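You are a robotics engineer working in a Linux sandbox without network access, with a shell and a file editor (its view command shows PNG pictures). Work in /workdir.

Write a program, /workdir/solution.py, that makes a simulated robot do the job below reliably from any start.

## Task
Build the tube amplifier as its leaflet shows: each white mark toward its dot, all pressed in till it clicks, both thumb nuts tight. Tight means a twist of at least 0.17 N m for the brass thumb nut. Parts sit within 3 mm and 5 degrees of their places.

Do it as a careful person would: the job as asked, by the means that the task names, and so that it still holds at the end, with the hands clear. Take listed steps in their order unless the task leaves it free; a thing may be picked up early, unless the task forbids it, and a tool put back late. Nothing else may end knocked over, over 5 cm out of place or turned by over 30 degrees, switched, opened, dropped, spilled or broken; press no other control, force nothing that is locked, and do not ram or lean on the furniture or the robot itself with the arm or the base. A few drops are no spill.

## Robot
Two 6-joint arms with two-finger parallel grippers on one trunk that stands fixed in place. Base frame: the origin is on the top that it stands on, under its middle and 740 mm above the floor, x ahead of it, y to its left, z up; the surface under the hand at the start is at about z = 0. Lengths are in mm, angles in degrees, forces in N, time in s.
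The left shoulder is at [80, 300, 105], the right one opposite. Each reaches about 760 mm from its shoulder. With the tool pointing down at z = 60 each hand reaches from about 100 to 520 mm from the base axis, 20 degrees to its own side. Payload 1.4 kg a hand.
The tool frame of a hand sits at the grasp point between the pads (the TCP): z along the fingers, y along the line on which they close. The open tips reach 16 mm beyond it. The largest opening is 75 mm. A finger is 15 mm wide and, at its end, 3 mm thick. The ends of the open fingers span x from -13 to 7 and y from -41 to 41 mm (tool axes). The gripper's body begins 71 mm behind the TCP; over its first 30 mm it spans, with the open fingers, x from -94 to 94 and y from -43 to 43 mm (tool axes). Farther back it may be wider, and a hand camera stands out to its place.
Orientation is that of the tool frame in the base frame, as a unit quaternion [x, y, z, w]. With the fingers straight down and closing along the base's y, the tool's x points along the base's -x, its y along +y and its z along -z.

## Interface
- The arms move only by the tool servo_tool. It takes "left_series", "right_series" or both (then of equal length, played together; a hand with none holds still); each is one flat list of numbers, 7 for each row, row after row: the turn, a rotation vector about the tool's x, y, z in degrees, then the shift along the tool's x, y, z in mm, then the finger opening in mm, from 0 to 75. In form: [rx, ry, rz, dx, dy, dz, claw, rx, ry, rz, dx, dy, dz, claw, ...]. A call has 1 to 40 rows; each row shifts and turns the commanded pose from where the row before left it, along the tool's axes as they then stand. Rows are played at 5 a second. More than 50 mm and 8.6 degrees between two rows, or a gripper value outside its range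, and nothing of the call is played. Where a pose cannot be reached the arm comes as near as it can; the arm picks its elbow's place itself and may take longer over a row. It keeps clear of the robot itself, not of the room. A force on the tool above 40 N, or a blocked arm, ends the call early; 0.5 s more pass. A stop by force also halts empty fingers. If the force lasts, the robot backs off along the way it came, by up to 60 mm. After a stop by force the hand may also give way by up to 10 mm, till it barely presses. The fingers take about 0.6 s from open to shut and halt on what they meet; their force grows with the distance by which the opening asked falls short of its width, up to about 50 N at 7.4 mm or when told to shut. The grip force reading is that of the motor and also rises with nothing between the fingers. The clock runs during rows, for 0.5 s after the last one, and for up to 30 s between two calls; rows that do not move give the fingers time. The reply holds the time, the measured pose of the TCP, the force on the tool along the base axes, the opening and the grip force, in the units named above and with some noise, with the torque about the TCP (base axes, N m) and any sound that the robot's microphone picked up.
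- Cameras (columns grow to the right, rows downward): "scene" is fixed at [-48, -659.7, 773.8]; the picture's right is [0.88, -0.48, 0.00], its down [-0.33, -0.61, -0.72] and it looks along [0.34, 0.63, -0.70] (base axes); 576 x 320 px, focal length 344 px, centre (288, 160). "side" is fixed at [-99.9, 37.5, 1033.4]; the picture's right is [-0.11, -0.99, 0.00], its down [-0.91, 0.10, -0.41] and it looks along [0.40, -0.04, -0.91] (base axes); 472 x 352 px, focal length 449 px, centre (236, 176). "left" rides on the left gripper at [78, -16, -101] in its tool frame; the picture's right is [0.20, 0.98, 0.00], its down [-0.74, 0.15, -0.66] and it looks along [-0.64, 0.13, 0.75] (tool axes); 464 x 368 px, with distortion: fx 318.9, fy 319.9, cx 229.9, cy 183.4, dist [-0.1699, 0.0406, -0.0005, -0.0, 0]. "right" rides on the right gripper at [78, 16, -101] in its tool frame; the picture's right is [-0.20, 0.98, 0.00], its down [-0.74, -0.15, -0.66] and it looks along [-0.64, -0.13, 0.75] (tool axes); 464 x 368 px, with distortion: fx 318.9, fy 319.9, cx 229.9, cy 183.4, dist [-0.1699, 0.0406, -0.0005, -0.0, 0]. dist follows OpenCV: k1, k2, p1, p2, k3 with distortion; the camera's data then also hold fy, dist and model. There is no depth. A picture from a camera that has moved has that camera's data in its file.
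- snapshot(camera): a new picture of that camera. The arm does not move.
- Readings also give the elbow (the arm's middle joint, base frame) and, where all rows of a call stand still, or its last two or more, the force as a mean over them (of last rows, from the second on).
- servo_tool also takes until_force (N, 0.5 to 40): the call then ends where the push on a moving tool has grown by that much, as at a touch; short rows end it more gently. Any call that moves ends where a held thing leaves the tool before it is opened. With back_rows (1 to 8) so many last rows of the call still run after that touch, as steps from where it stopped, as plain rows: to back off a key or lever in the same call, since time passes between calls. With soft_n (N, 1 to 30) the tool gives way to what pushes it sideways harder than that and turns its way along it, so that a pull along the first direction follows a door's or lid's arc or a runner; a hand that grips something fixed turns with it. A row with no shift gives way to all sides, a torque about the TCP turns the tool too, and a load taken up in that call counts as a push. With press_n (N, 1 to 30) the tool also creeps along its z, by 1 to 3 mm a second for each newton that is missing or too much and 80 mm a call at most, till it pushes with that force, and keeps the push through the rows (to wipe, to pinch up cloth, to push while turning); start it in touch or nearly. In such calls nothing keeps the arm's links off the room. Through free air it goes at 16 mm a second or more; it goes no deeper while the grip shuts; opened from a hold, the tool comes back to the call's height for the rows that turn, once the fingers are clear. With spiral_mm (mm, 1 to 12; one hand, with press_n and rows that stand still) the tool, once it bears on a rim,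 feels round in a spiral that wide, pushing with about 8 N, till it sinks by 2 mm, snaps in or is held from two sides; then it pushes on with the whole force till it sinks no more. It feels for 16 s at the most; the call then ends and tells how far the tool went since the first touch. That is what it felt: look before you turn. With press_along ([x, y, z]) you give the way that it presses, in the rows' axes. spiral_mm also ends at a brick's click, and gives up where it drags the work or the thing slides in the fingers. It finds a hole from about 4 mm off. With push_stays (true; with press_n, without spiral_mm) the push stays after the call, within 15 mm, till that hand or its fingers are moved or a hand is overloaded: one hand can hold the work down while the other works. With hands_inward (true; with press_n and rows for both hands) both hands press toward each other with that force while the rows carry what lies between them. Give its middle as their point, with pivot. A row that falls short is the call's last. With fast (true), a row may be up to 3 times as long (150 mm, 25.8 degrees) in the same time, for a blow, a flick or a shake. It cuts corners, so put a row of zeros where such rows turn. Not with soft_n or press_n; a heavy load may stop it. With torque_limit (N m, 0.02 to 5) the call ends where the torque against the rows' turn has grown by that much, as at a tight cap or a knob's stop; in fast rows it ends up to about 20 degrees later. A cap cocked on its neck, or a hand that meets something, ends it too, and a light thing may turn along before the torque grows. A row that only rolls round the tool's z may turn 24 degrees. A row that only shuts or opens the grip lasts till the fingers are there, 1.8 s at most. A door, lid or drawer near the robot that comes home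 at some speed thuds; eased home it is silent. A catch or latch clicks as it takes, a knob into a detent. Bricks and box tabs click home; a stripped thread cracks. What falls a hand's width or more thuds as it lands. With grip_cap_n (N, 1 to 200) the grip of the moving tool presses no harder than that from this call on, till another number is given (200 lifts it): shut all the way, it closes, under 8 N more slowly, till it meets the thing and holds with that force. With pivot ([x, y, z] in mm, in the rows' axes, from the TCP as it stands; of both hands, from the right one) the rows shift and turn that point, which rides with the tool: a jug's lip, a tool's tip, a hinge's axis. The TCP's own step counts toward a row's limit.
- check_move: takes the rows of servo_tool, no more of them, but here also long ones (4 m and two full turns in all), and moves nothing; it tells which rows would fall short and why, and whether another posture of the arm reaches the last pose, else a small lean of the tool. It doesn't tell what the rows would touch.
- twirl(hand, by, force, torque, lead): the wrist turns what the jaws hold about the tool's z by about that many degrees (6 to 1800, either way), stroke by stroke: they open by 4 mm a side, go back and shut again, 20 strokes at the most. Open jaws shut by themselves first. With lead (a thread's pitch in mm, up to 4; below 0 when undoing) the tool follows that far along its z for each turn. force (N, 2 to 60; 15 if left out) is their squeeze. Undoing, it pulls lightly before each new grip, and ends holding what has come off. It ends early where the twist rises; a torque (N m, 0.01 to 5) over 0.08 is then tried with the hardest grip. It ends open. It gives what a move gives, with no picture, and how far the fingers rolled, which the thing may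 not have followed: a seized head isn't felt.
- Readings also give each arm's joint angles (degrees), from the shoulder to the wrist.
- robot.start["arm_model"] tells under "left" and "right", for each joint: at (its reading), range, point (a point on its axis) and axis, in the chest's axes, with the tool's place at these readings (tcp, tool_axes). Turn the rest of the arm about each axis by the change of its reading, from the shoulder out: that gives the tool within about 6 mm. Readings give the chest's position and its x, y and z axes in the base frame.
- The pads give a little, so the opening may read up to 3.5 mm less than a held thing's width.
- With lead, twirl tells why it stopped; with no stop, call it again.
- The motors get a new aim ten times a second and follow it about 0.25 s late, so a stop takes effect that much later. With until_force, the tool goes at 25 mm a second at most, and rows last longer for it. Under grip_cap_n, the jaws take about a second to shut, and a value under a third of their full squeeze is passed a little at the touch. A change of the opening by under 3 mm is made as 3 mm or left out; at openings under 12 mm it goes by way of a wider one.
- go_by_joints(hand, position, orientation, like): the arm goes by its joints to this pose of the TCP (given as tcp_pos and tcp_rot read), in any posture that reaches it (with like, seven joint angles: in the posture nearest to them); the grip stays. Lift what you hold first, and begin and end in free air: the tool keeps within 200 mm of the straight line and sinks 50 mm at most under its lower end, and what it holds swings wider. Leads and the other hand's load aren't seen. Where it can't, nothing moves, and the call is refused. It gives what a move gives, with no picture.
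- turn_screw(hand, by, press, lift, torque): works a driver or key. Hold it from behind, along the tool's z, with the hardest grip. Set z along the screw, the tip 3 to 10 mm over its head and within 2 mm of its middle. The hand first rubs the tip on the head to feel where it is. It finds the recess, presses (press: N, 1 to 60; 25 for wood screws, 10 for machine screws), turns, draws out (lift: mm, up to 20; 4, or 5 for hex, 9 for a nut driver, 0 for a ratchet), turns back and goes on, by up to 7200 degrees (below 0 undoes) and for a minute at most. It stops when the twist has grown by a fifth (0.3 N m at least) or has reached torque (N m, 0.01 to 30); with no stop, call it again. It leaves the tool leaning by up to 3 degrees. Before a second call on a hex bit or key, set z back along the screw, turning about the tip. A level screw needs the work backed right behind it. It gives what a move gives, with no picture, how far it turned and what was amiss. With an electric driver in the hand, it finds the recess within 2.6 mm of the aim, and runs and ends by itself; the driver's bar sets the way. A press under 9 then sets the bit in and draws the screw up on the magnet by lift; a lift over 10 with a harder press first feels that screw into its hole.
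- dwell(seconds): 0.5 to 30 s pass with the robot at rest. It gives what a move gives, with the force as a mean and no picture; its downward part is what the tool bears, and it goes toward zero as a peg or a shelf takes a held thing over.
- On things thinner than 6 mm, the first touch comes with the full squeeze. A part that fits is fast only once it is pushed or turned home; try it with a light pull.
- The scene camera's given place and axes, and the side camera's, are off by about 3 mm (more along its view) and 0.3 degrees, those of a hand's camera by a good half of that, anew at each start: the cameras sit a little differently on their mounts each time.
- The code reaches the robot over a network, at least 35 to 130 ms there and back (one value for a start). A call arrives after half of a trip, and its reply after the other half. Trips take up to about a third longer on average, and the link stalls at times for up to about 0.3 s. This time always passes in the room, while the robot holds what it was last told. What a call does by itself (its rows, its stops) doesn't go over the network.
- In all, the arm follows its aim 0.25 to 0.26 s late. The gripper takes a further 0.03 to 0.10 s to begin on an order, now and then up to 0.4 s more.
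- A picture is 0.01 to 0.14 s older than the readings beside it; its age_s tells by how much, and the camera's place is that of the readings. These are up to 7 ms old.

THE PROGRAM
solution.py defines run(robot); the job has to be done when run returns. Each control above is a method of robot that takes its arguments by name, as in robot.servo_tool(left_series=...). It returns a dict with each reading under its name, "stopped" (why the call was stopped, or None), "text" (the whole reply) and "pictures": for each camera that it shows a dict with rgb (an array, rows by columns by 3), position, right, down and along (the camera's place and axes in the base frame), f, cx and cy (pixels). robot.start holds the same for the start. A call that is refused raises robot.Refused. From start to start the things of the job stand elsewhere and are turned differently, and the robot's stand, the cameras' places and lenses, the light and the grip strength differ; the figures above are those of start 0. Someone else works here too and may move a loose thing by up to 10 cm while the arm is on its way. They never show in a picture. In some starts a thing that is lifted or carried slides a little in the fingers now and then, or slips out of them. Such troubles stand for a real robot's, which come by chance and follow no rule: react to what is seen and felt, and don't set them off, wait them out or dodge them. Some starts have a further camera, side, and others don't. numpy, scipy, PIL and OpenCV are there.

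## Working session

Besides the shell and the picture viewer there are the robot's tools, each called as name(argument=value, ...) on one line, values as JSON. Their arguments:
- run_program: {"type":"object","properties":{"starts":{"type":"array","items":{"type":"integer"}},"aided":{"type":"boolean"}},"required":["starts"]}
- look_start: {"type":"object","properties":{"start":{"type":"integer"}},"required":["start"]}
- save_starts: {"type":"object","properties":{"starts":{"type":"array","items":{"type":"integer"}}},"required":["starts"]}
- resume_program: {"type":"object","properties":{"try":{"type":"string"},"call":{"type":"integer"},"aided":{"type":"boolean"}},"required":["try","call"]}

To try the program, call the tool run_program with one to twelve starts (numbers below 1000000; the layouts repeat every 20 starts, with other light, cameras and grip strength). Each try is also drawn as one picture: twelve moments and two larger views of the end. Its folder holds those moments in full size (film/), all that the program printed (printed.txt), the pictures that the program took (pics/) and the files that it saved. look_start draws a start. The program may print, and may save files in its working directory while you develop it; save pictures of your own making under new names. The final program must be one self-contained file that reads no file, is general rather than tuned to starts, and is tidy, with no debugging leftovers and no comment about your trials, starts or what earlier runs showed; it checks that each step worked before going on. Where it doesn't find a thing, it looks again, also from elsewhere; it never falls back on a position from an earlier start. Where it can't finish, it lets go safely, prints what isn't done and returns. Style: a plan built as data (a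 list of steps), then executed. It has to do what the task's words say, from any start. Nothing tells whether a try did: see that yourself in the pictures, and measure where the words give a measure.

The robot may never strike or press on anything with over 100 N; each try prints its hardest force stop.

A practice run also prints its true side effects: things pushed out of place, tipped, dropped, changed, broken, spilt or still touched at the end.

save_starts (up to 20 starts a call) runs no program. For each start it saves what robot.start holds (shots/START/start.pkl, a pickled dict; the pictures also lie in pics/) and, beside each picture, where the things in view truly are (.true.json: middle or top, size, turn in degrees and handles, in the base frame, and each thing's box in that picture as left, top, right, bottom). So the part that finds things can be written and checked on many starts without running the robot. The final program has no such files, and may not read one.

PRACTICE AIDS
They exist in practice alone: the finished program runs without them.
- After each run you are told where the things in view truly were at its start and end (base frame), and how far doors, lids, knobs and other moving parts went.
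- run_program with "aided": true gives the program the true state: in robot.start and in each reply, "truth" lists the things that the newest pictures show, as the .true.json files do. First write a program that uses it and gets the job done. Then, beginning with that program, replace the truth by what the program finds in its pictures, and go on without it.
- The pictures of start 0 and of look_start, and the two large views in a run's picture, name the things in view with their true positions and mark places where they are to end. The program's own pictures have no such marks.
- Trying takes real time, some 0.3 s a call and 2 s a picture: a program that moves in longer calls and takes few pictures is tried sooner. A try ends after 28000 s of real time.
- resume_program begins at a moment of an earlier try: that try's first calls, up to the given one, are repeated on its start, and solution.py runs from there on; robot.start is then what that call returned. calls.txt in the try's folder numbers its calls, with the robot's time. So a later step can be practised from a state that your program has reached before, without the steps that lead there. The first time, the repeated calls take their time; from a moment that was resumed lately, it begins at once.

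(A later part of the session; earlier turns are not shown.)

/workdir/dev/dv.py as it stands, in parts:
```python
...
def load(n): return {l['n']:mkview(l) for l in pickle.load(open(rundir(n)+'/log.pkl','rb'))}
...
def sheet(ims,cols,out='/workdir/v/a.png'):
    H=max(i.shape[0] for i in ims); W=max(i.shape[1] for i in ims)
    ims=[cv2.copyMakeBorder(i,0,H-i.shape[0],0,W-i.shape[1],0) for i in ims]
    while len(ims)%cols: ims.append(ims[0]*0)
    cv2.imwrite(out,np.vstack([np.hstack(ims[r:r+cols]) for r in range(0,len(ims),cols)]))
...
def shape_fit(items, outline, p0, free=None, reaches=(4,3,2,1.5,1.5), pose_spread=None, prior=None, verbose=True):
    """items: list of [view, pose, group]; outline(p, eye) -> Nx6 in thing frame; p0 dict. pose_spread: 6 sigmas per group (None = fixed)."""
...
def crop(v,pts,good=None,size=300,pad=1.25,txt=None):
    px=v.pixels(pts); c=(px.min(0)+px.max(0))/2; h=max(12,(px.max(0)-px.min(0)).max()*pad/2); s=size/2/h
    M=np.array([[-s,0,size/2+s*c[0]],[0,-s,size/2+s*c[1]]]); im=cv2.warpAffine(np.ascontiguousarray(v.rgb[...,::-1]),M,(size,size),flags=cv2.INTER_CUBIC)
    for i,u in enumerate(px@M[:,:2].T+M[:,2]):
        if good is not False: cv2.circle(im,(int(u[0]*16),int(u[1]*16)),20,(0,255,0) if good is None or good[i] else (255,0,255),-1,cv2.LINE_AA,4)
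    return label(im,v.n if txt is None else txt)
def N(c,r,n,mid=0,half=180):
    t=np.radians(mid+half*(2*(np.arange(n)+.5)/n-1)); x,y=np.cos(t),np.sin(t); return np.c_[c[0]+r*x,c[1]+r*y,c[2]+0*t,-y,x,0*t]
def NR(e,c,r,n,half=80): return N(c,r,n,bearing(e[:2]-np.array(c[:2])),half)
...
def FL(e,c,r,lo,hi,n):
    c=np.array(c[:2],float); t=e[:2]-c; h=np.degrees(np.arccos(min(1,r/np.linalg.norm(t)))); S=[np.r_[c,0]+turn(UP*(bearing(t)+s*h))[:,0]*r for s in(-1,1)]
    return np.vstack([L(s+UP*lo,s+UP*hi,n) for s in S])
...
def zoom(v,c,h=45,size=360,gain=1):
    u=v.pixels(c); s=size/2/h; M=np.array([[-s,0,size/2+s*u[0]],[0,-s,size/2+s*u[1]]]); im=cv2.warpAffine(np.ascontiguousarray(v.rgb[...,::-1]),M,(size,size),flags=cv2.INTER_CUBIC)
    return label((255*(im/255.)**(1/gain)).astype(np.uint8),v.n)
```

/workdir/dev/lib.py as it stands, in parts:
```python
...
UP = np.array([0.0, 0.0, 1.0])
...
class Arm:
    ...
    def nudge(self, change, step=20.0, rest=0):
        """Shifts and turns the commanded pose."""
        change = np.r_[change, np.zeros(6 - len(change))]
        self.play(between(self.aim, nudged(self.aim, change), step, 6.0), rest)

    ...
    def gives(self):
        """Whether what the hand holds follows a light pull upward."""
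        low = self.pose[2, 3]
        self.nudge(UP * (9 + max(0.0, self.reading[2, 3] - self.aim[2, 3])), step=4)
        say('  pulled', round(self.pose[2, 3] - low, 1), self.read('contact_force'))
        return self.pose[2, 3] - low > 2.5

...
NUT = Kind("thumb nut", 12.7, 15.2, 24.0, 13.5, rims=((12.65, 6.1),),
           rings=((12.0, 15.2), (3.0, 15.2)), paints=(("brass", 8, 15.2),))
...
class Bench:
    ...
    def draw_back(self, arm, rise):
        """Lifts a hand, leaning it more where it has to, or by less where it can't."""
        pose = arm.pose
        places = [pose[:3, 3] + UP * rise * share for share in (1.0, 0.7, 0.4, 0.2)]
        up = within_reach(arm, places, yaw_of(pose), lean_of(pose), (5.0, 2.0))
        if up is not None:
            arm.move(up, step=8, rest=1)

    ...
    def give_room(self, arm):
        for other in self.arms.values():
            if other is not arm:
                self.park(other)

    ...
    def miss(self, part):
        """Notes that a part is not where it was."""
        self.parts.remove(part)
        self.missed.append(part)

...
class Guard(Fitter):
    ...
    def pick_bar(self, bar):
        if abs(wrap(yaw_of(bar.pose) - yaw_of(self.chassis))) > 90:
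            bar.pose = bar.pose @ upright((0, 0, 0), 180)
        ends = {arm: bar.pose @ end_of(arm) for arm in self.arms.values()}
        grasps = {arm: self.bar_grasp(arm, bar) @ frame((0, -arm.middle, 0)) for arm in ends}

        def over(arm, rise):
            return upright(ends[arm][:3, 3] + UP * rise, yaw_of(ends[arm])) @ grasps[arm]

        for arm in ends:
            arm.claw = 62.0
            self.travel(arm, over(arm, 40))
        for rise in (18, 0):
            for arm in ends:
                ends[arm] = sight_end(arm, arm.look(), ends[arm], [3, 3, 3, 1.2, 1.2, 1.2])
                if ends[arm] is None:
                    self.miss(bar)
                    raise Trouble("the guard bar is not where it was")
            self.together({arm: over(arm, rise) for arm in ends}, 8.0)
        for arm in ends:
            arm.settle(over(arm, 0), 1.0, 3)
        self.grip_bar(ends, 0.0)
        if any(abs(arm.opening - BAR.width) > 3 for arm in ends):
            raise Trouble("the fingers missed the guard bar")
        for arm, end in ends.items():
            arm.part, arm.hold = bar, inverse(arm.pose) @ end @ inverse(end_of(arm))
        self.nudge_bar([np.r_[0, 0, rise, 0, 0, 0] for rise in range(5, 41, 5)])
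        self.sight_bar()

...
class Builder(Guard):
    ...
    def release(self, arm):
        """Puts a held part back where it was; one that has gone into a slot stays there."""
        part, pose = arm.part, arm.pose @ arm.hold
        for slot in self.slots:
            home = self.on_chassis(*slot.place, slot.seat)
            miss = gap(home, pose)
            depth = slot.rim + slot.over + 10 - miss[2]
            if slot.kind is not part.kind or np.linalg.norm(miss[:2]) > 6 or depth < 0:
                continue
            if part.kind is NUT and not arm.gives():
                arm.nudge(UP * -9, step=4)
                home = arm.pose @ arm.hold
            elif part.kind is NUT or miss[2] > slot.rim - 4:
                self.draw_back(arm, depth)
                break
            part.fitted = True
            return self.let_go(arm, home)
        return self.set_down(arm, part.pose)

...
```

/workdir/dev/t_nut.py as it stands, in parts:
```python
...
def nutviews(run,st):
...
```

```bash
cd /workdir; cat dev/hooks.py; cat dev/x_nut.py; cat dev/t_nut.py; cat dev/dv.py; cat dev/sub.py
```

```text
# ---- development only
import pickle as _pickle, sys as _sys, time as _time, os as _os
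np.set_printoptions(suppress=True, linewidth=220, precision=1)
_LOG = []; _JOINTS = []
_OUT = [None]; _R = [None]
def say(*a):
    if _OUT[0] is None: _OUT[0] = open('out.txt', 'w')
    print('[%d]' % _R[0].n, *a, file=_OUT[0], flush=True)
class _Robot:
    def __init__(s, r): s.r = r; s.start = r.start; s.Refused = r.Refused; s.n = 0; s.truth = r.start.get('truth'); s.calls = open('io.txt', 'w')
    def __getattr__(s, name):
        f = getattr(s.r, name)
        def call(**k):
            try: r = f(**k)
            except s.Refused as e: print('REFUSED', name, e, file=s.calls, flush=True); raise
            s.n += 1
            if r.get('truth'): s.truth = r['truth']
            hs = [h for h in HANDS if h + '_series' in k or k.get('hand') == h]
            extra = [l for l in r['text'].split('\n') if not l.startswith(('left_', 'right_', 'chest', 't:', 'taken', 'left joints', 'right joints'))]
            for h in hs if name != 'check_move' else []:
                print(s.n, r['t'], name[:5], h, len(k.get(h + '_series', [])) // 7, {a: (np.round(np.array(b, float), 2).tolist()) for a, b in k.items() if 'series' not in a and a != 'hand'}, r[h + '_tcp_pos'], 'F', r[h + '_contact_force'], 'M', r[h + '_wrist_torque'], 'g', r[h + '_opening'], r[h + '_finger_force'], *extra, file=s.calls, flush=True)
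            if not hs or name == 'check_move': print(s.n, name, k.get('camera', ''), *extra, file=s.calls, flush=True)
            return r
        return call
_look = Arm.look
def _look2(s):
    v = _look(s); v.n = _R[0].n
    b = _B[0]
    _LOG.append(dict(n=v.n, hand=v.hand, joints=v.joints, opening=v.opening, reading=v.reading, mount=v.mount, pose=v.pose.copy(), rgb=cv2.imencode('.png', v.rgb)[1], truth=_R[0].truth, notes=dict(chassis=b and b.chassis, hold=s.hold, held=s.part and s.part.kind.name, parts=b and [(p.kind.name, p.pose.copy(), p.fitted) for p in b.parts], where=_sys._getframe(1).f_code.co_name + '<' + _sys._getframe(2).f_code.co_name)))
    v.log = _LOG[-1]['notes']
    return v
Arm.look = _look2
_play = Link.play
def _play2(s, aims, rest=0, **o):
    try: _play(s, aims, rest, **o)
    finally:
        for a, poses in aims.items():
            _JOINTS.append((_R[0].n, a.name, [p.copy() for p in poses], a.aim.copy(), a.joints, a.reading, a.part and a.part.kind.name, _sys._getframe(3).f_code.co_name))
Link.play = _play2
_B = [None]; _init = Bench.__init__
def _init2(s, r): _B[0] = s; _init(s, r)
Bench.__init__ = _init2
def _state(b):
    ix = lambda p: p and b.parts.index(p)
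    return dict(bench={k: v for k, v in vars(b).items() if k not in ('link', 'arms', 'parts', 'missed', 'slots', 'layout', 'asides')}, racked=[dict(vars(p), kind=p.kind.name) for p in b.layout], parts=[dict(vars(p), kind=p.kind.name) for p in b.parts],
                arms={h: dict(aim=a.aim, claw=a.claw, lens=a.lens, hold=a.hold, more=dict(taken=a.taken, middle=a.middle, misplaced=a.misplaced), part=ix(a.part), errors=a.chain.errors) for h, a in b.arms.items()})
def save_state(b, tag=''):
    _os.makedirs('state', exist_ok=True); _pickle.dump(_state(b), open('state/%d.pkl' % _R[0].n, 'wb')); say('== state', tag)
PLAN = globals().get("PLAN")
def resumed(b):
    if _R[0].start['t'] == 0: return 0
    run_, call = open('/workdir/dev/resume.txt').read().split()[:2]; load_state(b, run_, int(call))
    if any(a.part for a in b.arms.values()): b.recover()
    first = next(i for i, s in enumerate(PLAN) if s.slot and not b.part_in(s.slot))
    return first - (first > 2 and PLAN[first - 1].slot.kind is NUT and 'again' in open('/workdir/dev/resume.txt').read())
def on_trouble(b):
    save_state(b, 'trouble'); _R[0].snapshot(camera='scene')
    for a in b.arms.values():
        if np.linalg.norm(a.pose[:3, 3] - a.rest) > 30: a.look()
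def load_state(b, run, call):
    import glob
    S = _pickle.load(open(glob.glob('/workdir/runs/%s/state/%d.pkl' % ('%03d_*' % run if isinstance(run, int) else run, call))[0], 'rb')); _R[0].n = call
    K = {k.name: k for k in globals().values() if isinstance(k, Kind)}
    vars(b).update(S['bench']); b.parts = [Part(**{k: v for k, v in dict(p, kind=K[p['kind']]).items() if k in Part.__dataclass_fields__}) for p in S['parts']]
    if 'racked' not in S: S['racked'] = [p for p in _pickle.load(open(sorted(glob.glob('/workdir/runs/%s/state/*.pkl' % run), key=lambda f: int(f.split('/')[-1][:-4]))[0], 'rb'))['parts'] if K[p['kind']].racked]
    b.layout = [Part(**dict(p, kind=K[p['kind']])) for p in S['racked']]
    for h, a in b.arms.items():
        d = S['arms'][h]; vars(a).update(d.get('more', {})); a.aim, a.claw, a.lens, a.hold, a.chain.errors = d['aim'], d['claw'], d['lens'], d['hold'], d['errors']; a.part = None if d['part'] is None else b.parts[d['part']]
        if 'misplaced' not in d['more']:
            n = np.array([78, -16 * a.side, -101]); e = a.lens[:3, 3] - n; a.chain.errors[15:18] += e; a.lens[:3, 3] = n; a.misplaced = e * [-1, 1, -1]
_run = run
def run(robot):
    t0 = _time.time(); r = _R[0] = _Robot(robot)
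    if 'left' not in r.start.get('pictures', {}) or 'right' not in r.start['pictures']:
        r.start = dict(r.start, pictures=_pickle.load(open('/workdir/shots/8/start.pkl', 'rb'))['pictures'])
    try: _run(r)
    except Exception:
        import traceback; say('CRASH', traceback.format_exc())
    finally:
        _pickle.dump(_LOG, open('log.pkl', 'wb')); _pickle.dump(_JOINTS, open('joints.pkl', 'wb')); _pickle.dump(robot.start.get('truth'), open('truth0.pkl', 'wb')); say('real', round(_time.time() - t0), 'cpu', round(_time.process_time()))
def nut_truth(c):
    ts = [t for t in _R[0].truth or [] if 'nut' in t['name'] and np.linalg.norm(np.array(t['centre']) - c) < 30]
    return ts and (ts[0]['centre'], ts[0]['yaw'], ts[0]['foot_top_z'])
# forced faults, chosen by the start's number
_ST = int(_os.getcwd().split('start')[-1]) if 'start' in _os.getcwd() else -1
_DONE = set()
def _once(key):
    if key in _DONE: return
    _DONE.add(key); raise Trouble('FORCED %s' % (key,))
if _ST // 1000 == 7:      # no hard press in the grip
    _press = Fitter.press
    def _press2(s, arm, home, forces): return _press(s, arm, home, (12,) if arm.part and forces[0] == 14 else forces)
    Fitter.press = _press2
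if _ST // 1000 == 8:      # trouble with a part over its slot
    _lower = Hands.lower
    def _lower2(s, arm, home, *a, **k):
        who = _sys._getframe(1).f_code.co_name
        if who == 'insert' and arm.part.kind is RECTIFIER and 'doubt' not in _DONE: s.doubted = True; _DONE.add('doubt')
        if who in ('insert', 'start_nut'): _once(arm.part.kind.name)
        return _lower(s, arm, home, *a, **k)
    Hands.lower = _lower2
    _lb = Guard.lower_bar
    def _lb2(s, homes): _once('bar'); return _lb(s, homes)
    Guard.lower_bar = _lb2
if _ST // 1000 == 9:      # trouble with a part in its slot
    _ins = Fitter.insert
    def _ins2(s, arm, slot, home):
        r = _ins(s, arm, slot, home); _once(slot.kind.name); return r
    Fitter.insert = _ins2
    _sn = Builder.start_nut
    def _sn2(s, arm, slot): _sn(s, arm, slot); _once('nut')
    Builder.start_nut = _sn2
    _wind = wind
    def wind(*a): _once('wind'); return _wind(*a)
    _pb = Guard.pick_bar
    def _pb2(s, bar):
        _pb(s, bar)
        if 'one' not in _DONE: s.arms['left'].fingers(60, 4); _once('one')
    Guard.pick_bar = _pb2
if _ST // 1000 == 6:      # let parts fall over on purpose
    _rng = np.random.default_rng(_ST); _K = [TRANSFORMER, CAPACITOR, POWER_TUBE, SMALL_TUBE, SHIELD, RECTIFIER, KNOB]
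    _KS = [_K[(_ST + i) % 7] for i in (0, 2, 3)]
    ATTEMPTS = 5
    _travel = Bench.travel
    def _travel2(s, arm, goal, *a):
        kind = arm.part and arm.part.kind
        if kind in _KS and kind.name not in _DONE and _sys._getframe(1).f_code.co_name == 'approach':
            _DONE.add(kind.name); poses = [arm.pose]
            for p in route(arm, goal, hand_and_load(arm), s.blocks()): poses += between(poses[-1], p, 10, 5)
            k = int(_rng.uniform(0.02, 0.9) * len(poses)) + 1
            arm.move(*poses[1:k + 1], rest=1); say('NOTE dropped', kind.name, (arm.pose @ arm.hold)[:3, 3])
            arm.fingers(kind.width + 10, 6); arm.fingers(0, 3); arm.move(*poses[k:], rest=1); return
        return _travel(s, arm, goal, *a)
    Bench.travel = _travel2
    PLAN = [p for p in PLAN if not p.slot or p.slot.kind not in (BAR, NUT)]
    _su = Hands.stand_up
    def _su2(s, part):
        def tr(): return [(t['name'][:8], t['centre'], t['tilt']) for t in _R[0].truth or [] if np.linalg.norm(np.array(t['centre']) - part.middle) < 30]
        _su(s, part); [a.look() for a in s.arms.values() if not a.parked]; say('NOTE stood', part.middle, round(tilt_of(part.pose)), tr())
    Hands.stand_up = _su2
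# ---------------------------------------------------------------- the plan

@dataclass(frozen=True)
class Step:
    name: str
    action: Callable
    slot: Slot = None

    def take(self, builder):
        self.action(builder, *([self.slot] if self.slot else []))


def fitting(action, *slot, **more):
    slot = Slot(*slot, **more)
    return Step("fit the %s" % slot, action, slot)


# Getting ready, the leaflet's steps in their order, and clearing the hands.
PLAN = [
    Step("calibrate the arms", Builder.calibrate),
    Step("find the parts", Builder.survey),
    *(fitting(Builder.fit, TRANSFORMER, SOCKETS[i], SOCKET_Z, 14.4) for i in (0, 3)),
    *(fitting(Builder.fit, CAPACITOR, SOCKETS[i], SOCKET_Z, 14.4) for i in (2, 1)),
    fitting(Builder.fit, POWER_TUBE, SOCKETS[4], SOCKET_Z, 14.4),
    fitting(Builder.fit, RECTIFIER, SOCKETS[5], SOCKET_Z, 14.4),
    fitting(Builder.fit, POWER_TUBE, SOCKETS[6], SOCKET_Z, 14.4),
    *(fitting(Builder.fit, SMALL_TUBE, COLLARS[i], 0.0, 12.1, over=5) for i in (2, 0, 1)),
    *(fitting(Builder.fit, SHIELD, collar, FLANGE_Z, 12.1, over=36, clicks=False)
      for collar in COLLARS),
    *(fitting(Builder.fit, KNOB, SHAFTS[i], 1.0, 14.3) for i in (1, 0)),
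    fitting(Builder.fit_bar, BAR, (0, 0), POST_Z, STUD_Z - POST_Z, clicks=False),
    *(fitting(Builder.fit_nut, NUT, POSTS[i], POST_Z + BAR.height, 7.0, clicks=False)
      for i in (1, 0)),
    Step("take the hands clear", Builder.withdraw),
]
ATTEMPTS = 8


def attempt(builder, step, troubled=False):
    """Takes a step, and again after trouble or a fit that broke down. Tells whether it worked."""
    for _ in range(ATTEMPTS):
        try:
            if troubled:
                builder.recover()
            if troubled and step.slot:
                builder.look_again()
            save_state(builder, step.name)
            step.take(builder)
            return True
        except (Trouble, np.linalg.LinAlgError) as trouble:
            print("%s: %s" % (step.name, trouble))
            say('TROUBLE', step.name, trouble); on_trouble(builder)
            troubled = True
    return False


def run(robot):
    builder = Builder(robot, [step.slot for step in PLAN if step.slot])
    steps = list(PLAN)
    steps = steps[resumed(builder):]  # dev
    while steps and attempt(builder, steps[0]):
        steps.pop(0)
    if steps and attempt(builder, steps[-1], troubled=True):
        steps.pop()
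    for step in steps:
        print("not done:", step.name)


PLAN = [p for p in PLAN if not p.slot or p.slot.kind in (BAR, NUT)]
def _tighten(s, arm, nut, slot): say('RESULT started', slot)
Builder.tighten = _tighten
def _fit_nut(s, slot):
    try: _fn(s, slot)
    except Trouble as t:
        if 'come down' not in str(t): raise
_fn = Builder.fit_nut
PLAN = [replace(p, action=_fit_nut) if p.slot and p.slot.kind is NUT else p for p in PLAN]
_gives = Arm.gives; _N = {}
def _j(s, tag):
    say('  J', tag, 'read', s.joints[3].round(1), 'aim', s.chain.solve(s.aim)[3].round(1), 'true', s.chain.solve(s.pose)[3].round(1), 'lean', round(lean_of(s.pose), 1), 'yaw', round(yaw_of(s.pose)), 'z', s.pose[2, 3].round(1))
_settle = Arm.settle
def _settle2(s, *a):
    if _sys._getframe(1).f_code.co_name != 'start_nut': return _settle(s, *a)
    _j(s, 'moved'); _settle(s, *a); _j(s, 'settled')
Arm.settle = _settle2
def _gives2(s):
    L = _sys._getframe(1).f_locals; r = _gives(s)
    if 'yaws' not in L: return r
    k = _N[s.name] = _N.get(s.name, 0) + 1
    say('TRY', s.name, k, (L['x'], L['y']), 'loose' if r else 'caught', L['yaws'][0], L['yaws'][-1])
    if r or k >= 4: return r
    s.nudge(UP * -9, step=4); swing(s, lambda yaw: L['hand'](yaw, 6), L['yaws'][::-1])
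    if not _gives(s): say('still caught'); return False
    s.move(L['hand'](L['yaws'][0], 16), step=4); swing(s, lambda yaw: L['hand'](yaw, 16), L['yaws'])
    return True
Arm.gives = _gives2
from dv import *
class A: pass
def nutviews(run,st):
    V=load((run,st)); out=[]
    for n,v in V.items():
        if 'start_nut' in v.notes['where'].split('<')[0]:
            a=A(); a.side=1 if v.hand=='left' else -1; a.name=v.hand
            C=v.notes['chassis']; post=C@upright((0,125*a.side,POST_Z)); hold=v.notes['hold']
            nut=fit_held(v,NUT.fallen,hold); end=sight_end(a,v,post,[3,3,1,.3,.3,.5],[Part(NUT,nut.pose).pillar])
            out.append((v,a,nut,end if end is not None else post))
    return out
def stud_shape(eye):
    return np.vstack([flanks(eye,np.zeros(2),2.9,-6,-1.5,1.0),far_rim(eye,np.zeros(3),2.1,80,.8),near_rim(eye,UP*-1,2.95,70,.8),near_rim(eye,np.zeros(3),2.1,70,.8)])
import pickle, glob, sys, time
from lib import *
import lib; lib.say=lambda *a:None
np.set_printoptions(suppress=True,linewidth=220,precision=2)
PIC=dict(f=318.9,fy=319.9,cx=229.9,cy=183.4,dist=[-0.1699,0.0406,-0.0005,0,0],right=[1,0,0],down=[0,1,0],along=[0,0,1],position=[0,0,0])
def rundir(n): return sorted(glob.glob('/workdir/runs/%03d_start%s'%(n if isinstance(n,tuple) else (int(n),'*'))))[0]
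def pk(n,f): return pickle.load(open(rundir(n)+'/'+f+'.pkl','rb'))
def mkview(l):
    v=View(dict(PIC,rgb=l['rgb'] if l['rgb'].ndim==3 else cv2.imdecode(l['rgb'],1)))
    for k in('n','hand','joints','opening','reading','mount','pose','truth','notes'): setattr(v,k,l[k])
    return v
def load(n): return {l['n']:mkview(l) for l in pickle.load(open(rundir(n)+'/log.pkl','rb'))}
def big(v,s=2): return cv2.resize(np.ascontiguousarray(v.rgb[::-1,::-1,::-1]),None,fx=s,fy=s,interpolation=cv2.INTER_CUBIC)
def dots(im,px,col=(0,255,255),r=1):
    s=im.shape[1]/464
    for u in px: cv2.circle(im,(int(((463.5-u[0])*s-.5)*16),int(((367.5-u[1])*s-.5)*16)),int(16*r),col,-1,cv2.LINE_AA,4)
    return im
def label(im,t): cv2.putText(im,str(t),(3,14),0,.5,(0,255,255),1); return im
def sheet(ims,cols,out='/workdir/v/a.png'):
    H=max(i.shape[0] for i in ims); W=max(i.shape[1] for i in ims)
    ims=[cv2.copyMakeBorder(i,0,H-i.shape[0],0,W-i.shape[1],0) for i in ims]
    while len(ims)%cols: ims.append(ims[0]*0)
    cv2.imwrite(out,np.vstack([np.hstack(ims[r:r+cols]) for r in range(0,len(ims),cols)]))
class FakeRobot:
    Refused=KeyError
    def __init__(s,n=0): s.start=pickle.load(open(f'/workdir/shots/{n}/start.pkl','rb'))
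def shape_fit(items, outline, p0, free=None, reaches=(4,3,2,1.5,1.5), pose_spread=None, prior=None, verbose=True):
    """items: list of [view, pose, group]; outline(p, eye) -> Nx6 in thing frame; p0 dict. pose_spread: 6 sigmas per group (None = fixed)."""
    from scipy.optimize import least_squares
    p=dict(p0); free=list(free or p0); groups=sorted({it[2] for it in items}) if pose_spread is not None else []
    x=np.r_[[p[k] for k in free],np.zeros(6*len(groups))]; x0=x.copy()
    def unpack(x): return dict(p,**dict(zip(free,x))),{g:x[len(free)+6*i:len(free)+6*i+6] for i,g in enumerate(groups)}
    def shape(q,d,it):
        P=nudged(it[1],d[it[2]]) if groups else it[1]
        s=outline(q,carry(inverse(P),it[0].eye)); return carry(P,s[:,:3]),s[:,3:]@P[:3,:3].T
    for reach in reaches:
        q,d=unpack(x); obs=[]
        for it in items:
            v=it[0]; pts,tan=shape(q,d,it); seen=v.shows(v.pixels(pts))
            if len(it)>3: seen&=~hidden(v.eye,pts,it[3])
            f,nrm,st=v.edges(pts,tan,reach); obs.append((f,nrm,np.clip(st-.3,0,1)*seen,pts))
        def res(x,raw=False):
            q,d=unpack(x); out=[]
            for it,(f,nrm,w,p0_) in zip(items,obs):
                pts=shape(q,d,it)[0]
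                if len(pts)!=len(f): pts=p0_
                m=((it[0].pixels(pts)-f)*nrm).sum(1); c=.25*reach; out.append(m if raw else np.sign(m)*c*np.sqrt(np.log1p((m/c)**2)*w))
            if raw: return out
            pr=[(x[i]-x0[i])/(prior or {}).get(k,5) for i,k in enumerate(free)]
            return np.concatenate(out+[np.array(pr)*.3]+[d[g]/pose_spread*.3 for g in groups])
        r=least_squares(res,x,x_scale='jac',max_nfev=12); x=r.x
    q,d=unpack(x); raw=res(x,True); good=[(abs(m)<1)&(o[2]>.2) for m,o in zip(raw,obs)]
    cov=np.linalg.pinv(r.jac.T@r.jac)*.09
    if verbose: print({k:(round(float(q[k]),2),round(float(np.sqrt(cov[i,i])),2)) for i,k in enumerate(free)},'rms %.2f'%np.sqrt(np.mean(np.concatenate([m[g] for m,g in zip(raw,good)])**2)),'good %.2f'%(sum(g.sum() for g in good)/sum(len(g) for g in good)))
    return q,d,[shape(q,d,it)[0] for it in items],good
def crop(v,pts,good=None,size=300,pad=1.25,txt=None):
    px=v.pixels(pts); c=(px.min(0)+px.max(0))/2; h=max(12,(px.max(0)-px.min(0)).max()*pad/2); s=size/2/h
    M=np.array([[-s,0,size/2+s*c[0]],[0,-s,size/2+s*c[1]]]); im=cv2.warpAffine(np.ascontiguousarray(v.rgb[...,::-1]),M,(size,size),flags=cv2.INTER_CUBIC)
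    for i,u in enumerate(px@M[:,:2].T+M[:,2]):
        if good is not False: cv2.circle(im,(int(u[0]*16),int(u[1]*16)),20,(0,255,0) if good is None or good[i] else (255,0,255),-1,cv2.LINE_AA,4)
    return label(im,v.n if txt is None else txt)
def N(c,r,n,mid=0,half=180):
    t=np.radians(mid+half*(2*(np.arange(n)+.5)/n-1)); x,y=np.cos(t),np.sin(t); return np.c_[c[0]+r*x,c[1]+r*y,c[2]+0*t,-y,x,0*t]
def NR(e,c,r,n,half=80): return N(c,r,n,bearing(e[:2]-np.array(c[:2])),half)
def FR(e,c,r,n,half=80): return N(c,r,n,bearing(e[:2]-np.array(c[:2]))+180,half)
def L(a,b,n):
    a,b=np.array(a,float),np.array(b,float); return np.c_[a+(b-a)*((np.arange(n)+.5)/n)[:,None],np.tile((b-a)/np.linalg.norm(b-a),(n,1))]
def FL(e,c,r,lo,hi,n):
    c=np.array(c[:2],float); t=e[:2]-c; h=np.degrees(np.arccos(min(1,r/np.linalg.norm(t)))); S=[np.r_[c,0]+turn(UP*(bearing(t)+s*h))[:,0]*r for s in(-1,1)]
    return np.vstack([L(s+UP*lo,s+UP*hi,n) for s in S])
def chassis_views(run,ns=None,covered=()):
    V=load(run); C=pickle.load(open(rundir(run)+'/cal.pkl','rb'))[0]; out=[]
    for n,v in V.items():
        if ns and n not in ns: continue
        f=find_chassis(v) if n<28 else fit_outline(v,C,lambda e:chassis_outline(e,covered),[2,2,1.5,.4,.4,.5],(8,5,3,2),(),(DOTS,white_dots(v)))
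        if f and f.count>50: out.append([v,f.pose,n])
    return out
NOM={TRANSFORMER:[(420,348,17),(420,-333,22)],CAPACITOR:[(420,273,3),(420,-408,8)],POWER_TUBE:[(420,198,-11),(420,-258,-6)],RECTIFIER:[(345,-258,27)],SMALL_TUBE:[(345,198,0),(345,273,0),(345,-333,0)],SHIELD:[(265,273,0),(265,198,0),(265,-333,0)],KNOB:[(265,348,-25),(265,-408,-20)],NUT:[(265,-258,0),(205,-258,0)]}
def nominal(C): return [Part(k,C@upright([x-357,y+30,k.stands[0]-61],w)) for k,l in NOM.items() for x,y,w in l]
def survey(st,run=19):
    V=load((run,st)); B=Bench(FakeRobot(st)); C,E=pk((run,st),'cal2'); B.chassis=C
    for h,a in B.arms.items(): a.chain.errors=E[h]
    for v in V.values(): B.arms[v.hand].place(v)
    return B,V
KN={k.name:k for k in KINDS}
def held_view(v,size=420,pad=1.5,draw=True):
    k=KN[v.notes['held']]; f=fit_held(v,k,v.notes['hold']); return crop(v,carry(f.pose,k.outline(carry(inverse(f.pose),v.eye))[:,:3]),None if draw else False,size,pad)
def bench_at(v,st=2,_c={}):
    if st not in _c: _c[st]=Builder(FakeRobot(st),[])
    B=_c[st]; B.chassis=v.notes['chassis']; B.parts=[Part(KN[k],p,fitted=f) for k,p,f in v.notes['parts'] if k in KN]
    B.missed=[]
    for a in B.arms.values(): a.part=a.hold=None
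    return B
def rel(v,slots):
    """held part and chassis from one picture -> offset of the part from its nearest slot"""
    B=bench_at(v); k=KN[v.notes['held']]; a=B.arms[v.hand]; a.part=Part(k,np.eye(4)); a.hold=v.notes['hold']
    f=fit_held(v,k,a.hold); S=B.sight_chassis(v); C=S@B.chassis
    s=min((s for s in slots if s.kind is k),key=lambda s:np.linalg.norm(carry(C,[*s.place,0])[:2]-f.place[:2]))
    return s,gap(upright([*s.place,s.seat]),inverse(C)@f.pose),gap(upright([*s.place,s.seat]),inverse(C)@v.tool@a.hold),f.merit,gap(B.chassis,C)
def inhand(v):
    return mkview(dict(n=v.n,hand=v.hand,joints=v.joints,opening=v.opening,reading=v.reading,mount=v.mount,pose=v.mount.copy(),truth=None,notes=v.notes,rgb=v.rgb))
def seen_chassis(v):
    B=bench_at(v)
    if v.notes['held'] in KN: a=B.arms[v.hand]; a.part=Part(KN[v.notes['held']],np.eye(4)); a.hold=v.notes['hold']
    return B,B.sight_chassis(v)@B.chassis

def seated(kind,z,VV,SLOTS,cap=30,far=330):
    I=[]
    for v in VV:
        B=bench_at(v); C=None
        for s in SLOTS:
            if s.kind is not kind: continue
            P=B.chassis@upright([*s.place,z]); ps=[q for q in B.beneath(P) if q.fitted and q.kind is kind]
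            if not ps: continue
            pil=B.pillars(ps[0])+([Part(KN[v.notes['held']],v.tool@v.notes['hold']).pillar] if v.notes['held'] else [])
            pts=carry(P,np.vstack([N((0,0,z_),kind.radius*.8,8) for z_ in(5,kind.height/2,kind.height)])[:,:3])
            if (v.shows(v.pixels(pts))&~hidden(v.eye,pts,pil)).mean()>.7 and np.linalg.norm(v.eye-P[:3,3])<far and abs(wrap(bearing(carry(inverse(P),v.eye))-180))<55:
                B,C=seen_chassis(v)
                if not np.allclose(C,B.chassis): I.append([v,C@upright([*s.place,z]),s.place,pil])
    return I[::max(1,len(I)//cap)]
def zoom(v,c,h=45,size=360,gain=1):
    u=v.pixels(c); s=size/2/h; M=np.array([[-s,0,size/2+s*u[0]],[0,-s,size/2+s*u[1]]]); im=cv2.warpAffine(np.ascontiguousarray(v.rgb[...,::-1]),M,(size,size),flags=cv2.INTER_CUBIC)
    return label((255*(im/255.)**(1/gain)).astype(np.uint8),v.n)
def _path(f): return '/workdir/'+(f if '/' in f else 'src/%s.py'%f)
def sub(f,a,b):
    f=_path(f); s=open(f).read(); assert s.count(a)>=1,(f,a); open(f,'w').write(s.replace(a,b))
def cut(f,a,b,new):
    f=_path(f); s=open(f).read(); i=s.index(a); j=s.index(b,i) if b else len(s); open(f,'w').write(s[:i]+new+s[j:])
```

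```bash
cd /workdir; cp -r src dev/src_ctx_0310; ./p <<'E'
sub('j_nuts','''            if part.kind is NUT and not arm.gives():
                arm.nudge(UP * -9, step=4)
                home = arm.pose @ arm.hold
            elif part.kind is NUT or miss[2] > slot.rim - 4:
                self.draw_back(arm, depth)
                break
''','''            if part.kind is NUT and miss[2] < slot.rim + 2 and not arm.gives():
                arm.nudge(UP * -9, step=4)
                home = arm.pose @ arm.hold
            elif part.kind is NUT or miss[2] > slot.rim - 4:
                self.draw_back(arm, depth)
                break
''')
sub('i_guard','''        for arm in ends:
            arm.claw = 62.0
''','''        self.give_room(self.arms["left"])
        for arm in ends:
            arm.claw = 62.0
''')
V=load((48,243))
ims=[]
for n in (266,268,270,272,282,284,286):
    ims.append(zoom(V[n],np.array([205,-235,20.]),40,300))
from t_nut import *
nv=nutviews(48,240)
for v,a,nut,end in nv[:5]:
    ims.append(zoom(v,nut.place,55,300))
sheet(ims,4)
E
```

```text
Traceback (most recent call last):
  File "<string>", line 1, in <module>
    from dv import *; from sub import *; exec(sys.stdin.read())
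                                         ~~~~^^^^^^^^^^^^^^^^^^
  File "<string>", line 25, in <module>
  File "/workdir/dev/t_nut.py", line 4, in nutviews
    V=load((run,st)); out=[]
  File "/workdir/dev/dv.py", line 12, in load
    def load(n): return {l['n']:mkview(l) for l in pickle.load(open(rundir(n)+'/log.pkl','rb'))}
                                                                    ~~~~~~^^^
  File "/workdir/dev/dv.py", line 6, in rundir
    def rundir(n): return sorted(glob.glob('/workdir/runs/%03d_start%s'%(n if isinstance(n,tuple) else (int(n),'*'))))[0]
                          ~~~~~~~~~~~~~~~~~~~~~~~~~~~~~~~~~~~~~~~~~~~~~~~~~~~~~~~~~~~~~~~~~~~~~~~~~~~~~~~~~~~~~~~~~~~~^^^
IndexError: list index out of range
```

View /workdir/v/a.png

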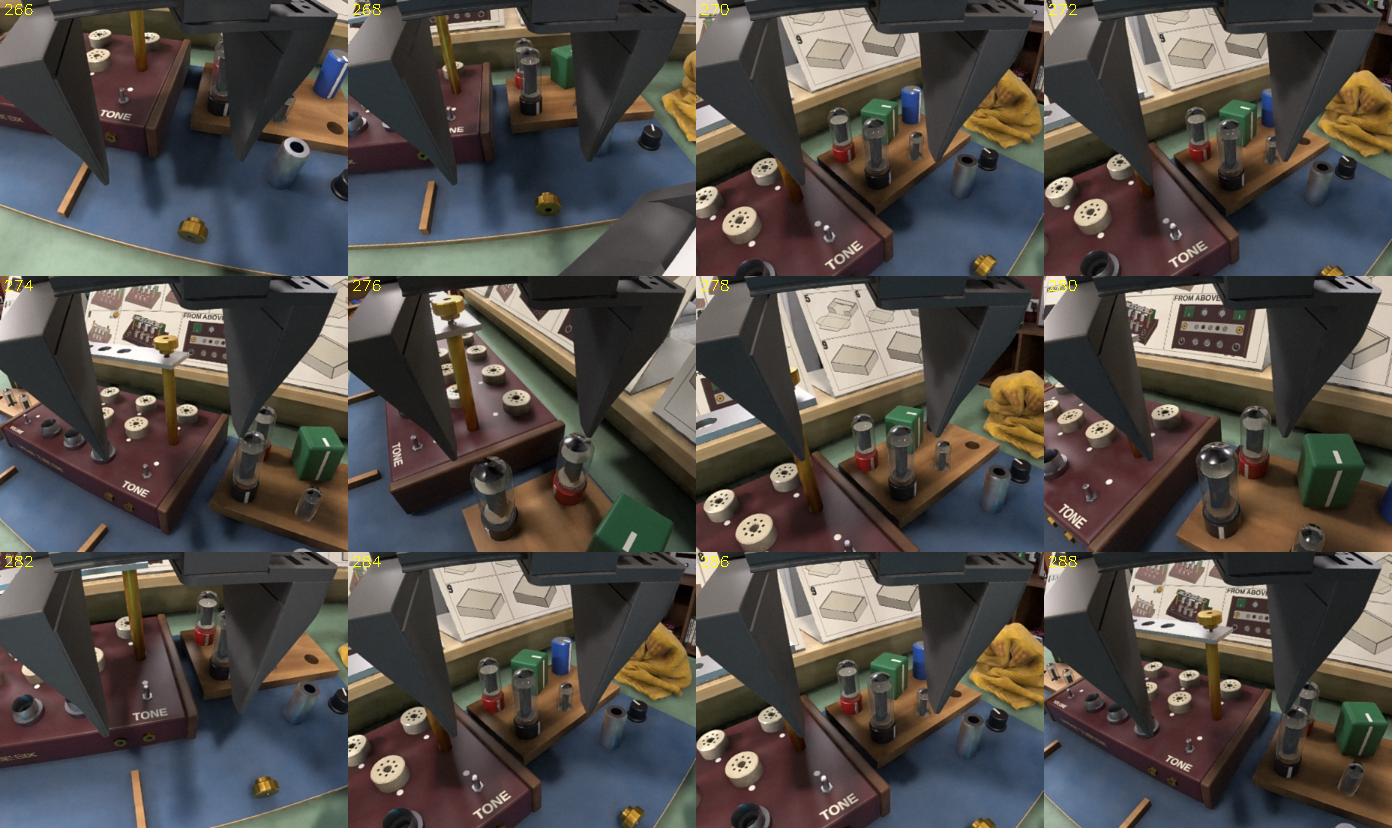

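```bash
cd /workdir; ls -d runs/048*; ./p <<'E'
V=load((48,243))
ims=[]
for n in (266,268,270,282,284,286):
    ims.append(zoom(V[n],np.array([205,-235,20.]),36,300))
from t_nut import *
import os
st=[int(d.split('start')[-1]) for d in sorted(glob.glob('/workdir/runs/048_start*')) if os.path.isdir(d)]
nv=nutviews(48,st[0])
for v,a,nut,end in nv[:12:2]:
    ims.append(zoom(v,nut.place,55,300))
sheet(ims,4)
E
```

```text
runs/048_start103
runs/048_start118
runs/048_start241
runs/048_start243
runs/048_start244
runs/048_start248
```

View /workdir/v/a.png

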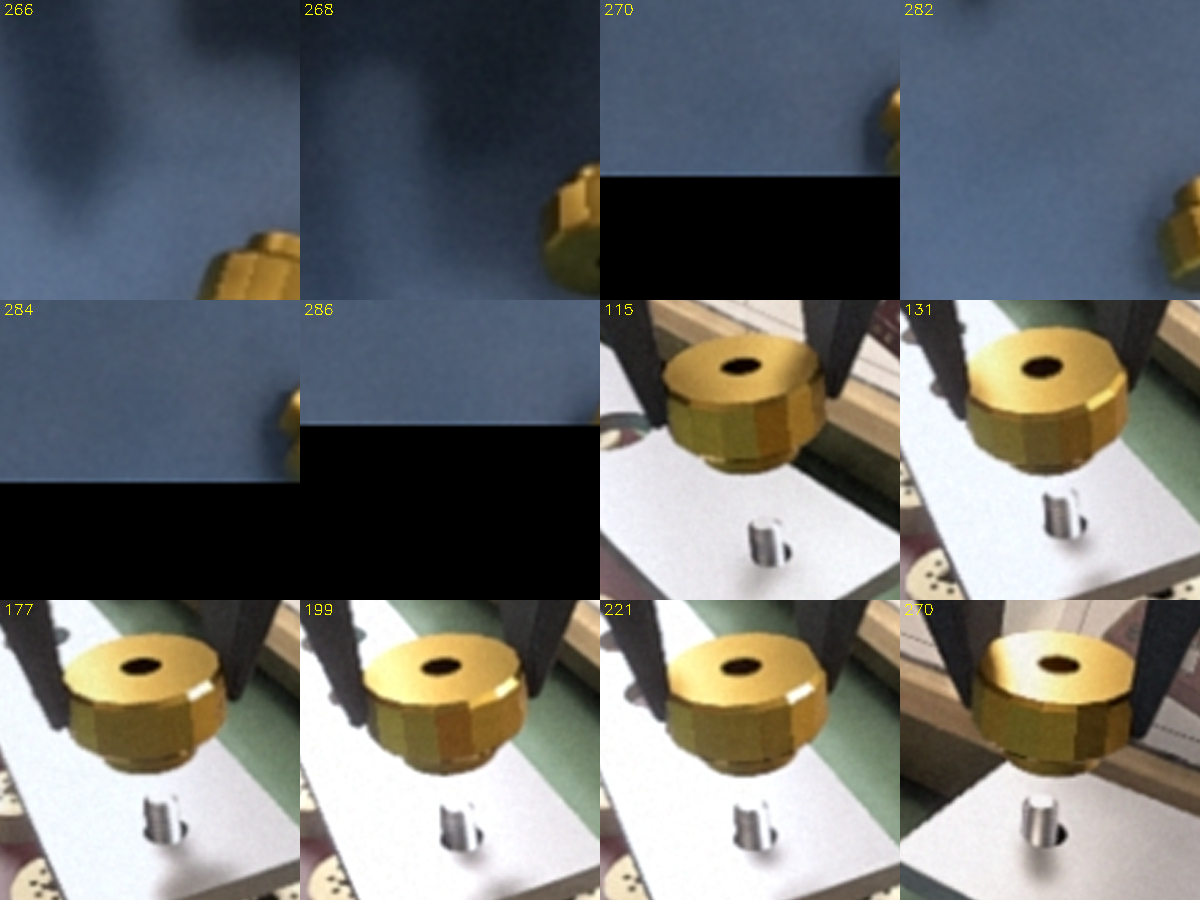

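```bash
cd /workdir; ./p <<'E'
from t_nut import *
items=[]
for st in (103,118,241,244):
    for v,a,nut,end in nutviews(48,st)[::3]:
        items.append([v,nut.pose,(st,v.n)])
print(len(items))
def out(p,e):
    return np.vstack([N((0,0,15.2),12.0,24),N((0,0,15.2),3.0,8),NR(e,(0,0,p['z1']),p['r1'],14,70),FL(e,(0,0),p['rw'],7.5,13.5,4),NR(e,(0,0,p['z0']),p['rn'],10,60)])
q,d,pts,good=shape_fit(items,out,dict(z1=6.1,r1=12.65,rw=12.7,z0=0,rn=7.5),pose_spread=np.array([1,1,1,2,2,.01]),reaches=(3,2,1.5))
ims=[crop(it[0],p,g,300,1.5) for it,p,g in list(zip(items,pts,good))[::3][:6]]
V=load((48,243))
for n in (266,268,270,282,284,286):
    ims.append(zoom(V[n],np.array([190,-258,20.]),36,300))
sheet(ims,4)
E
```

```text
21
{'z1': (6.51, 0.05), 'r1': (13.06, 0.07), 'rw': (12.7, 5.0), 'z0': (0.29, 0.06), 'rn': (7.81, 0.08)} rms 0.26 good 0.60
```

View /workdir/v/a.png

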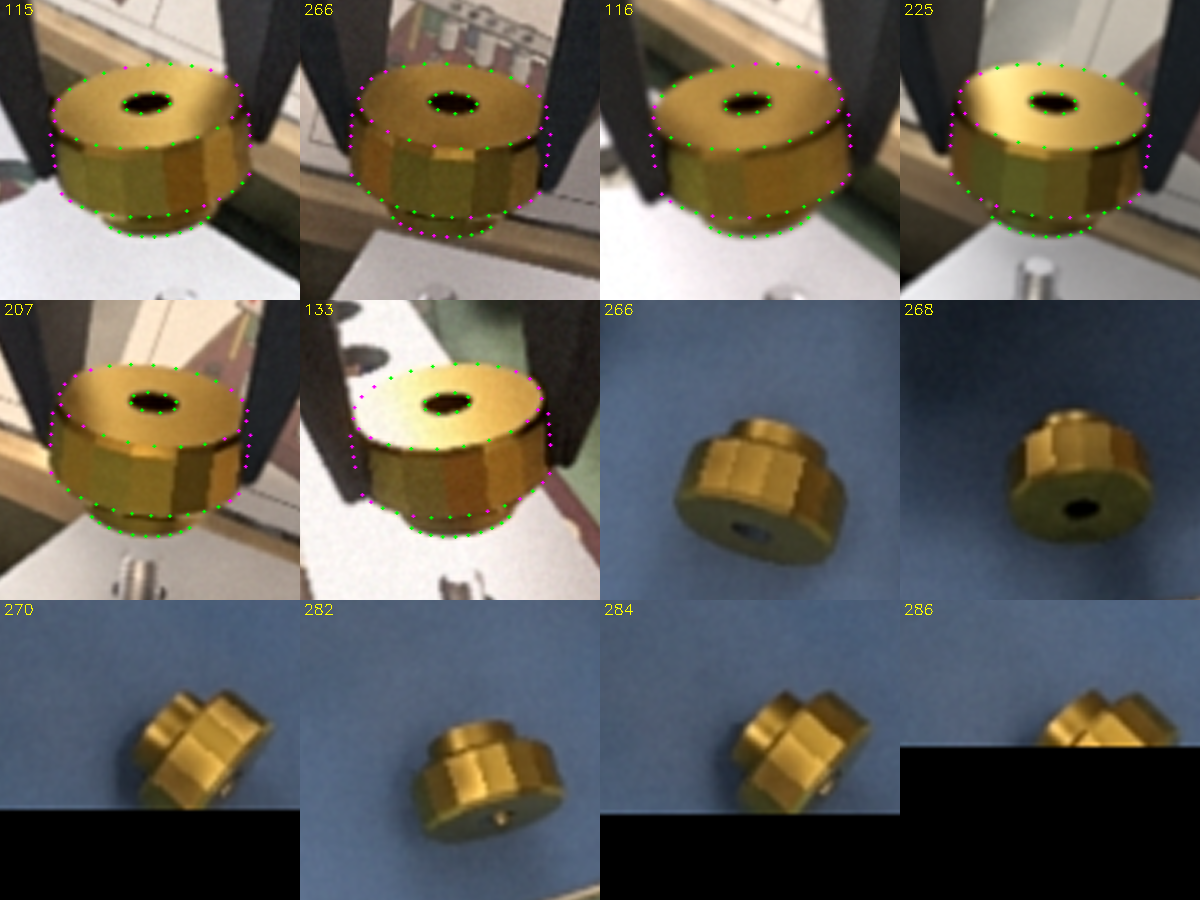

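```bash
cd /workdir; for d in runs/0[2-4]*_start*; do s=${d##*start}; if [ $s -lt 6000 ] || [ $s -ge 7000 ]; then grep -H "is lost" $d/printed.txt 2>/dev/null | head -2; fi; done | sed 's/runs.//; s/.printed.txt//'; ls -d runs/0[2-4]*_start* | wc -l; cat src/f_space.py | sed -n 1,60p
```

```text
103
# ---------------------------------------------------------------- room to move

def grid(*spans, spacing=10.0):
    """The points of a box that is given by its spans."""
    ticks = [np.linspace(low, high, int(np.ceil((high - low) / spacing)) + 1)
             for low, high in spans]
    return np.stack(np.meshgrid(*ticks), -1).reshape(-1, len(spans))


@functools.lru_cache(maxsize=64)
def hand_points(arm, opening):
    """Points on the outside of a hand, in its tool frame."""
    points = [grid((-94, 7), (-50, 50), (-63, -63)),
              grid((-94, 7), (-43, 43), (-100, -100), spacing=20),
              grid((7, 64), (-25, 25), (-85, -85)), arm.lens[:3, 3] + grid(*[(-16, 16)] * 3)]
    for z in np.linspace(16, -62, 12):
        back = np.interp(z, [-62, 16], [-90, -3])
        thickness = np.interp(z, [-62, -40, -20, 0, 16], [35, 20, 12, 6, 3])
        points += [grid((back, 7), (y, y), (z, z), spacing=8)
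                   for side in (-1, 1) for y in side * (opening / 2 + np.array([0, thickness]))]
    return np.vstack(points)


def hand_and_load(arm):
    """Points on a hand as it is now, and on what it holds."""
    points = hand_points(arm, round(max(arm.opening, arm.claw)))
    return np.vstack([points, carry(arm.hold, arm.part.kind.hull())]) if arm.part else points


def block(pose, top, radius=0.0, half=(0.0, 0.0)):
    """An upright obstacle: a rectangle, grown by a radius, from the floor to its top."""
    return (*pose[:2, 3], *pose[:2, 0], *half, radius, top)


def beside(points, blocks):
    """How far each point is from each block when seen from above, and the blocks' tops."""
    x, y, cosine, sine, half_x, half_y, radius, top = np.array(blocks).T[:, :, None]
    x, y = points[:, 0] - x, points[:, 1] - y
    return np.hypot(np.maximum(np.abs(x * cosine + y * sine) - half_x, 0),
                    np.maximum(np.abs(y * cosine - x * sine) - half_y, 0)) - radius, top


def clearance(points, blocks):
    """How near the points come to the blocks; below zero within one."""
    aside, top = beside(points, blocks)
    above = points[:, 2] - top
    outside = np.hypot(np.maximum(aside, 0), np.maximum(above, 0))
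    inside = np.minimum(np.maximum(aside, above), above / 4)
    return float(np.where(outside > 0, outside, inside).min())


def room_for(arm, pose, points, blocks):
    """How near a hand's points, and the thick links behind them, come to the blocks at a pose."""
    joints = arm.chain.solve(pose)
    links = np.inf if joints is None else clearance(arm.chain.forward(joints)[2][2:], blocks) - 60
    return min(links, clearance(carry(pose, points), blocks))


def within_reach(arm, places, yaw, lean, margins=(5.0,)):
    """At the first of the places that the arm reaches well, the pose that leans least; or None."""
```

```bash
cd /workdir; ls runs/047_start241 runs/048_start243; head -c 1500 runs/047_start241/printed.txt; echo; for d in runs/0[2-4]*_start*; do s=${d##*start}; if [ $s -lt 6000 ] || [ $s -ge 7000 ]; then grep -H -i "left the tool\|slipped\|thud\|is lost" $d/printed.txt $d/io.txt 2>/dev/null | head -1 | cut -c1-60,150-330; fi; done | sed 's/runs.//'
```

```text
runs/047_start241:
calls.txt
film
film.png
pics
printed.txt
solution.py

runs/048_start243:
calls.txt
film
film.png
io.txt
joints.pkl
log.pkl
out.txt
pics
printed.txt
solution.py
state
truth0.pkl
fit the right thumb nut: right hand out of reach, approached as far as the arm can: row 1 (row 1: joint 4 at its end (1 is at the shoulder); short by 5.0 mm and 1.0 degrees)
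fit the right thumb nut: right hand out of reach, approached as far as the arm can: row 2 (row 2: joint 4 at its end (1 is at the shoulder); short by 4.0 mm and 0.0 degrees)
fit the right thumb nut: right hand out of reach, approached as far as the arm can: row 2 (row 2: joint 4 at its end (1 is at the shoulder); short by 5.0 mm and 0.0 degrees)
fit the right thumb nut: right hand out of reach, approached as far as the arm can: row 2 (row 2: joint 4 at its end (1 is at the shoulder); short by 4.0 mm and 0.0 degrees)
fit the right thumb nut: right hand out of reach, approached as far as the arm can: row 2 (row 2: joint 4 at its end (1 is at the shoulder); short by 5.0 mm and 0.0 degrees)
fit the left thumb nut: stopped in row 6 (right hand): the held thing left the tool; the commanded pose is now the measured one
fit the left thumb nut: there is no way to hold the fallen thumb nut
fit the left thumb nut: there is no way to hold the fallen thumb nut
fit the left thumb nut: the thumb nut is not where it was
fit the left thumb nut: the thumb nut is not where it was
fit the left thumb nut: right hand out of reach, approached as far as the arm can: row 2 (row 2: the arm would meet the robot's body; short by 16.0 mm and 5.0 degrees)
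fit the left thumb nut: there is no way to hold the fallen thumb nut
fit the lef
032_start0/io.txt:78 154.5 servo left 23 {} [417.1, 348d): the held thing left the tool; the commanded pose is now the measured one
039_start8011/printed.txt:fit the right transformer: stmeasured one
039_start9012/printed.txt:fit the left transformer: stoasured one
041_start13/io.txt:183 339.7 servo right 9 {} [384.3, -
041_start9/io.txt:146 256.0 servo left 19 {} [387.8, 35 hand): the held thing left the tool; the commanded pose is now the measured one
042_start116/printed.txt:fit the right thumb nut: stoppsured one
043_start115/io.txt:78 152.5 servo left 25 {} [195.9, 1and): the held thing left the tool; the commanded pose is now the measured one
046_start8002/printed.txt:fit the right thumb nut: stopasured one
047_start241/printed.txt:fit the left thumb nut: stoppeured one
047_start243/printed.txt:fit the left thumb nut: stoppered one
048_start243/printed.txt:fit the right thumb nut: stoppsured one
```

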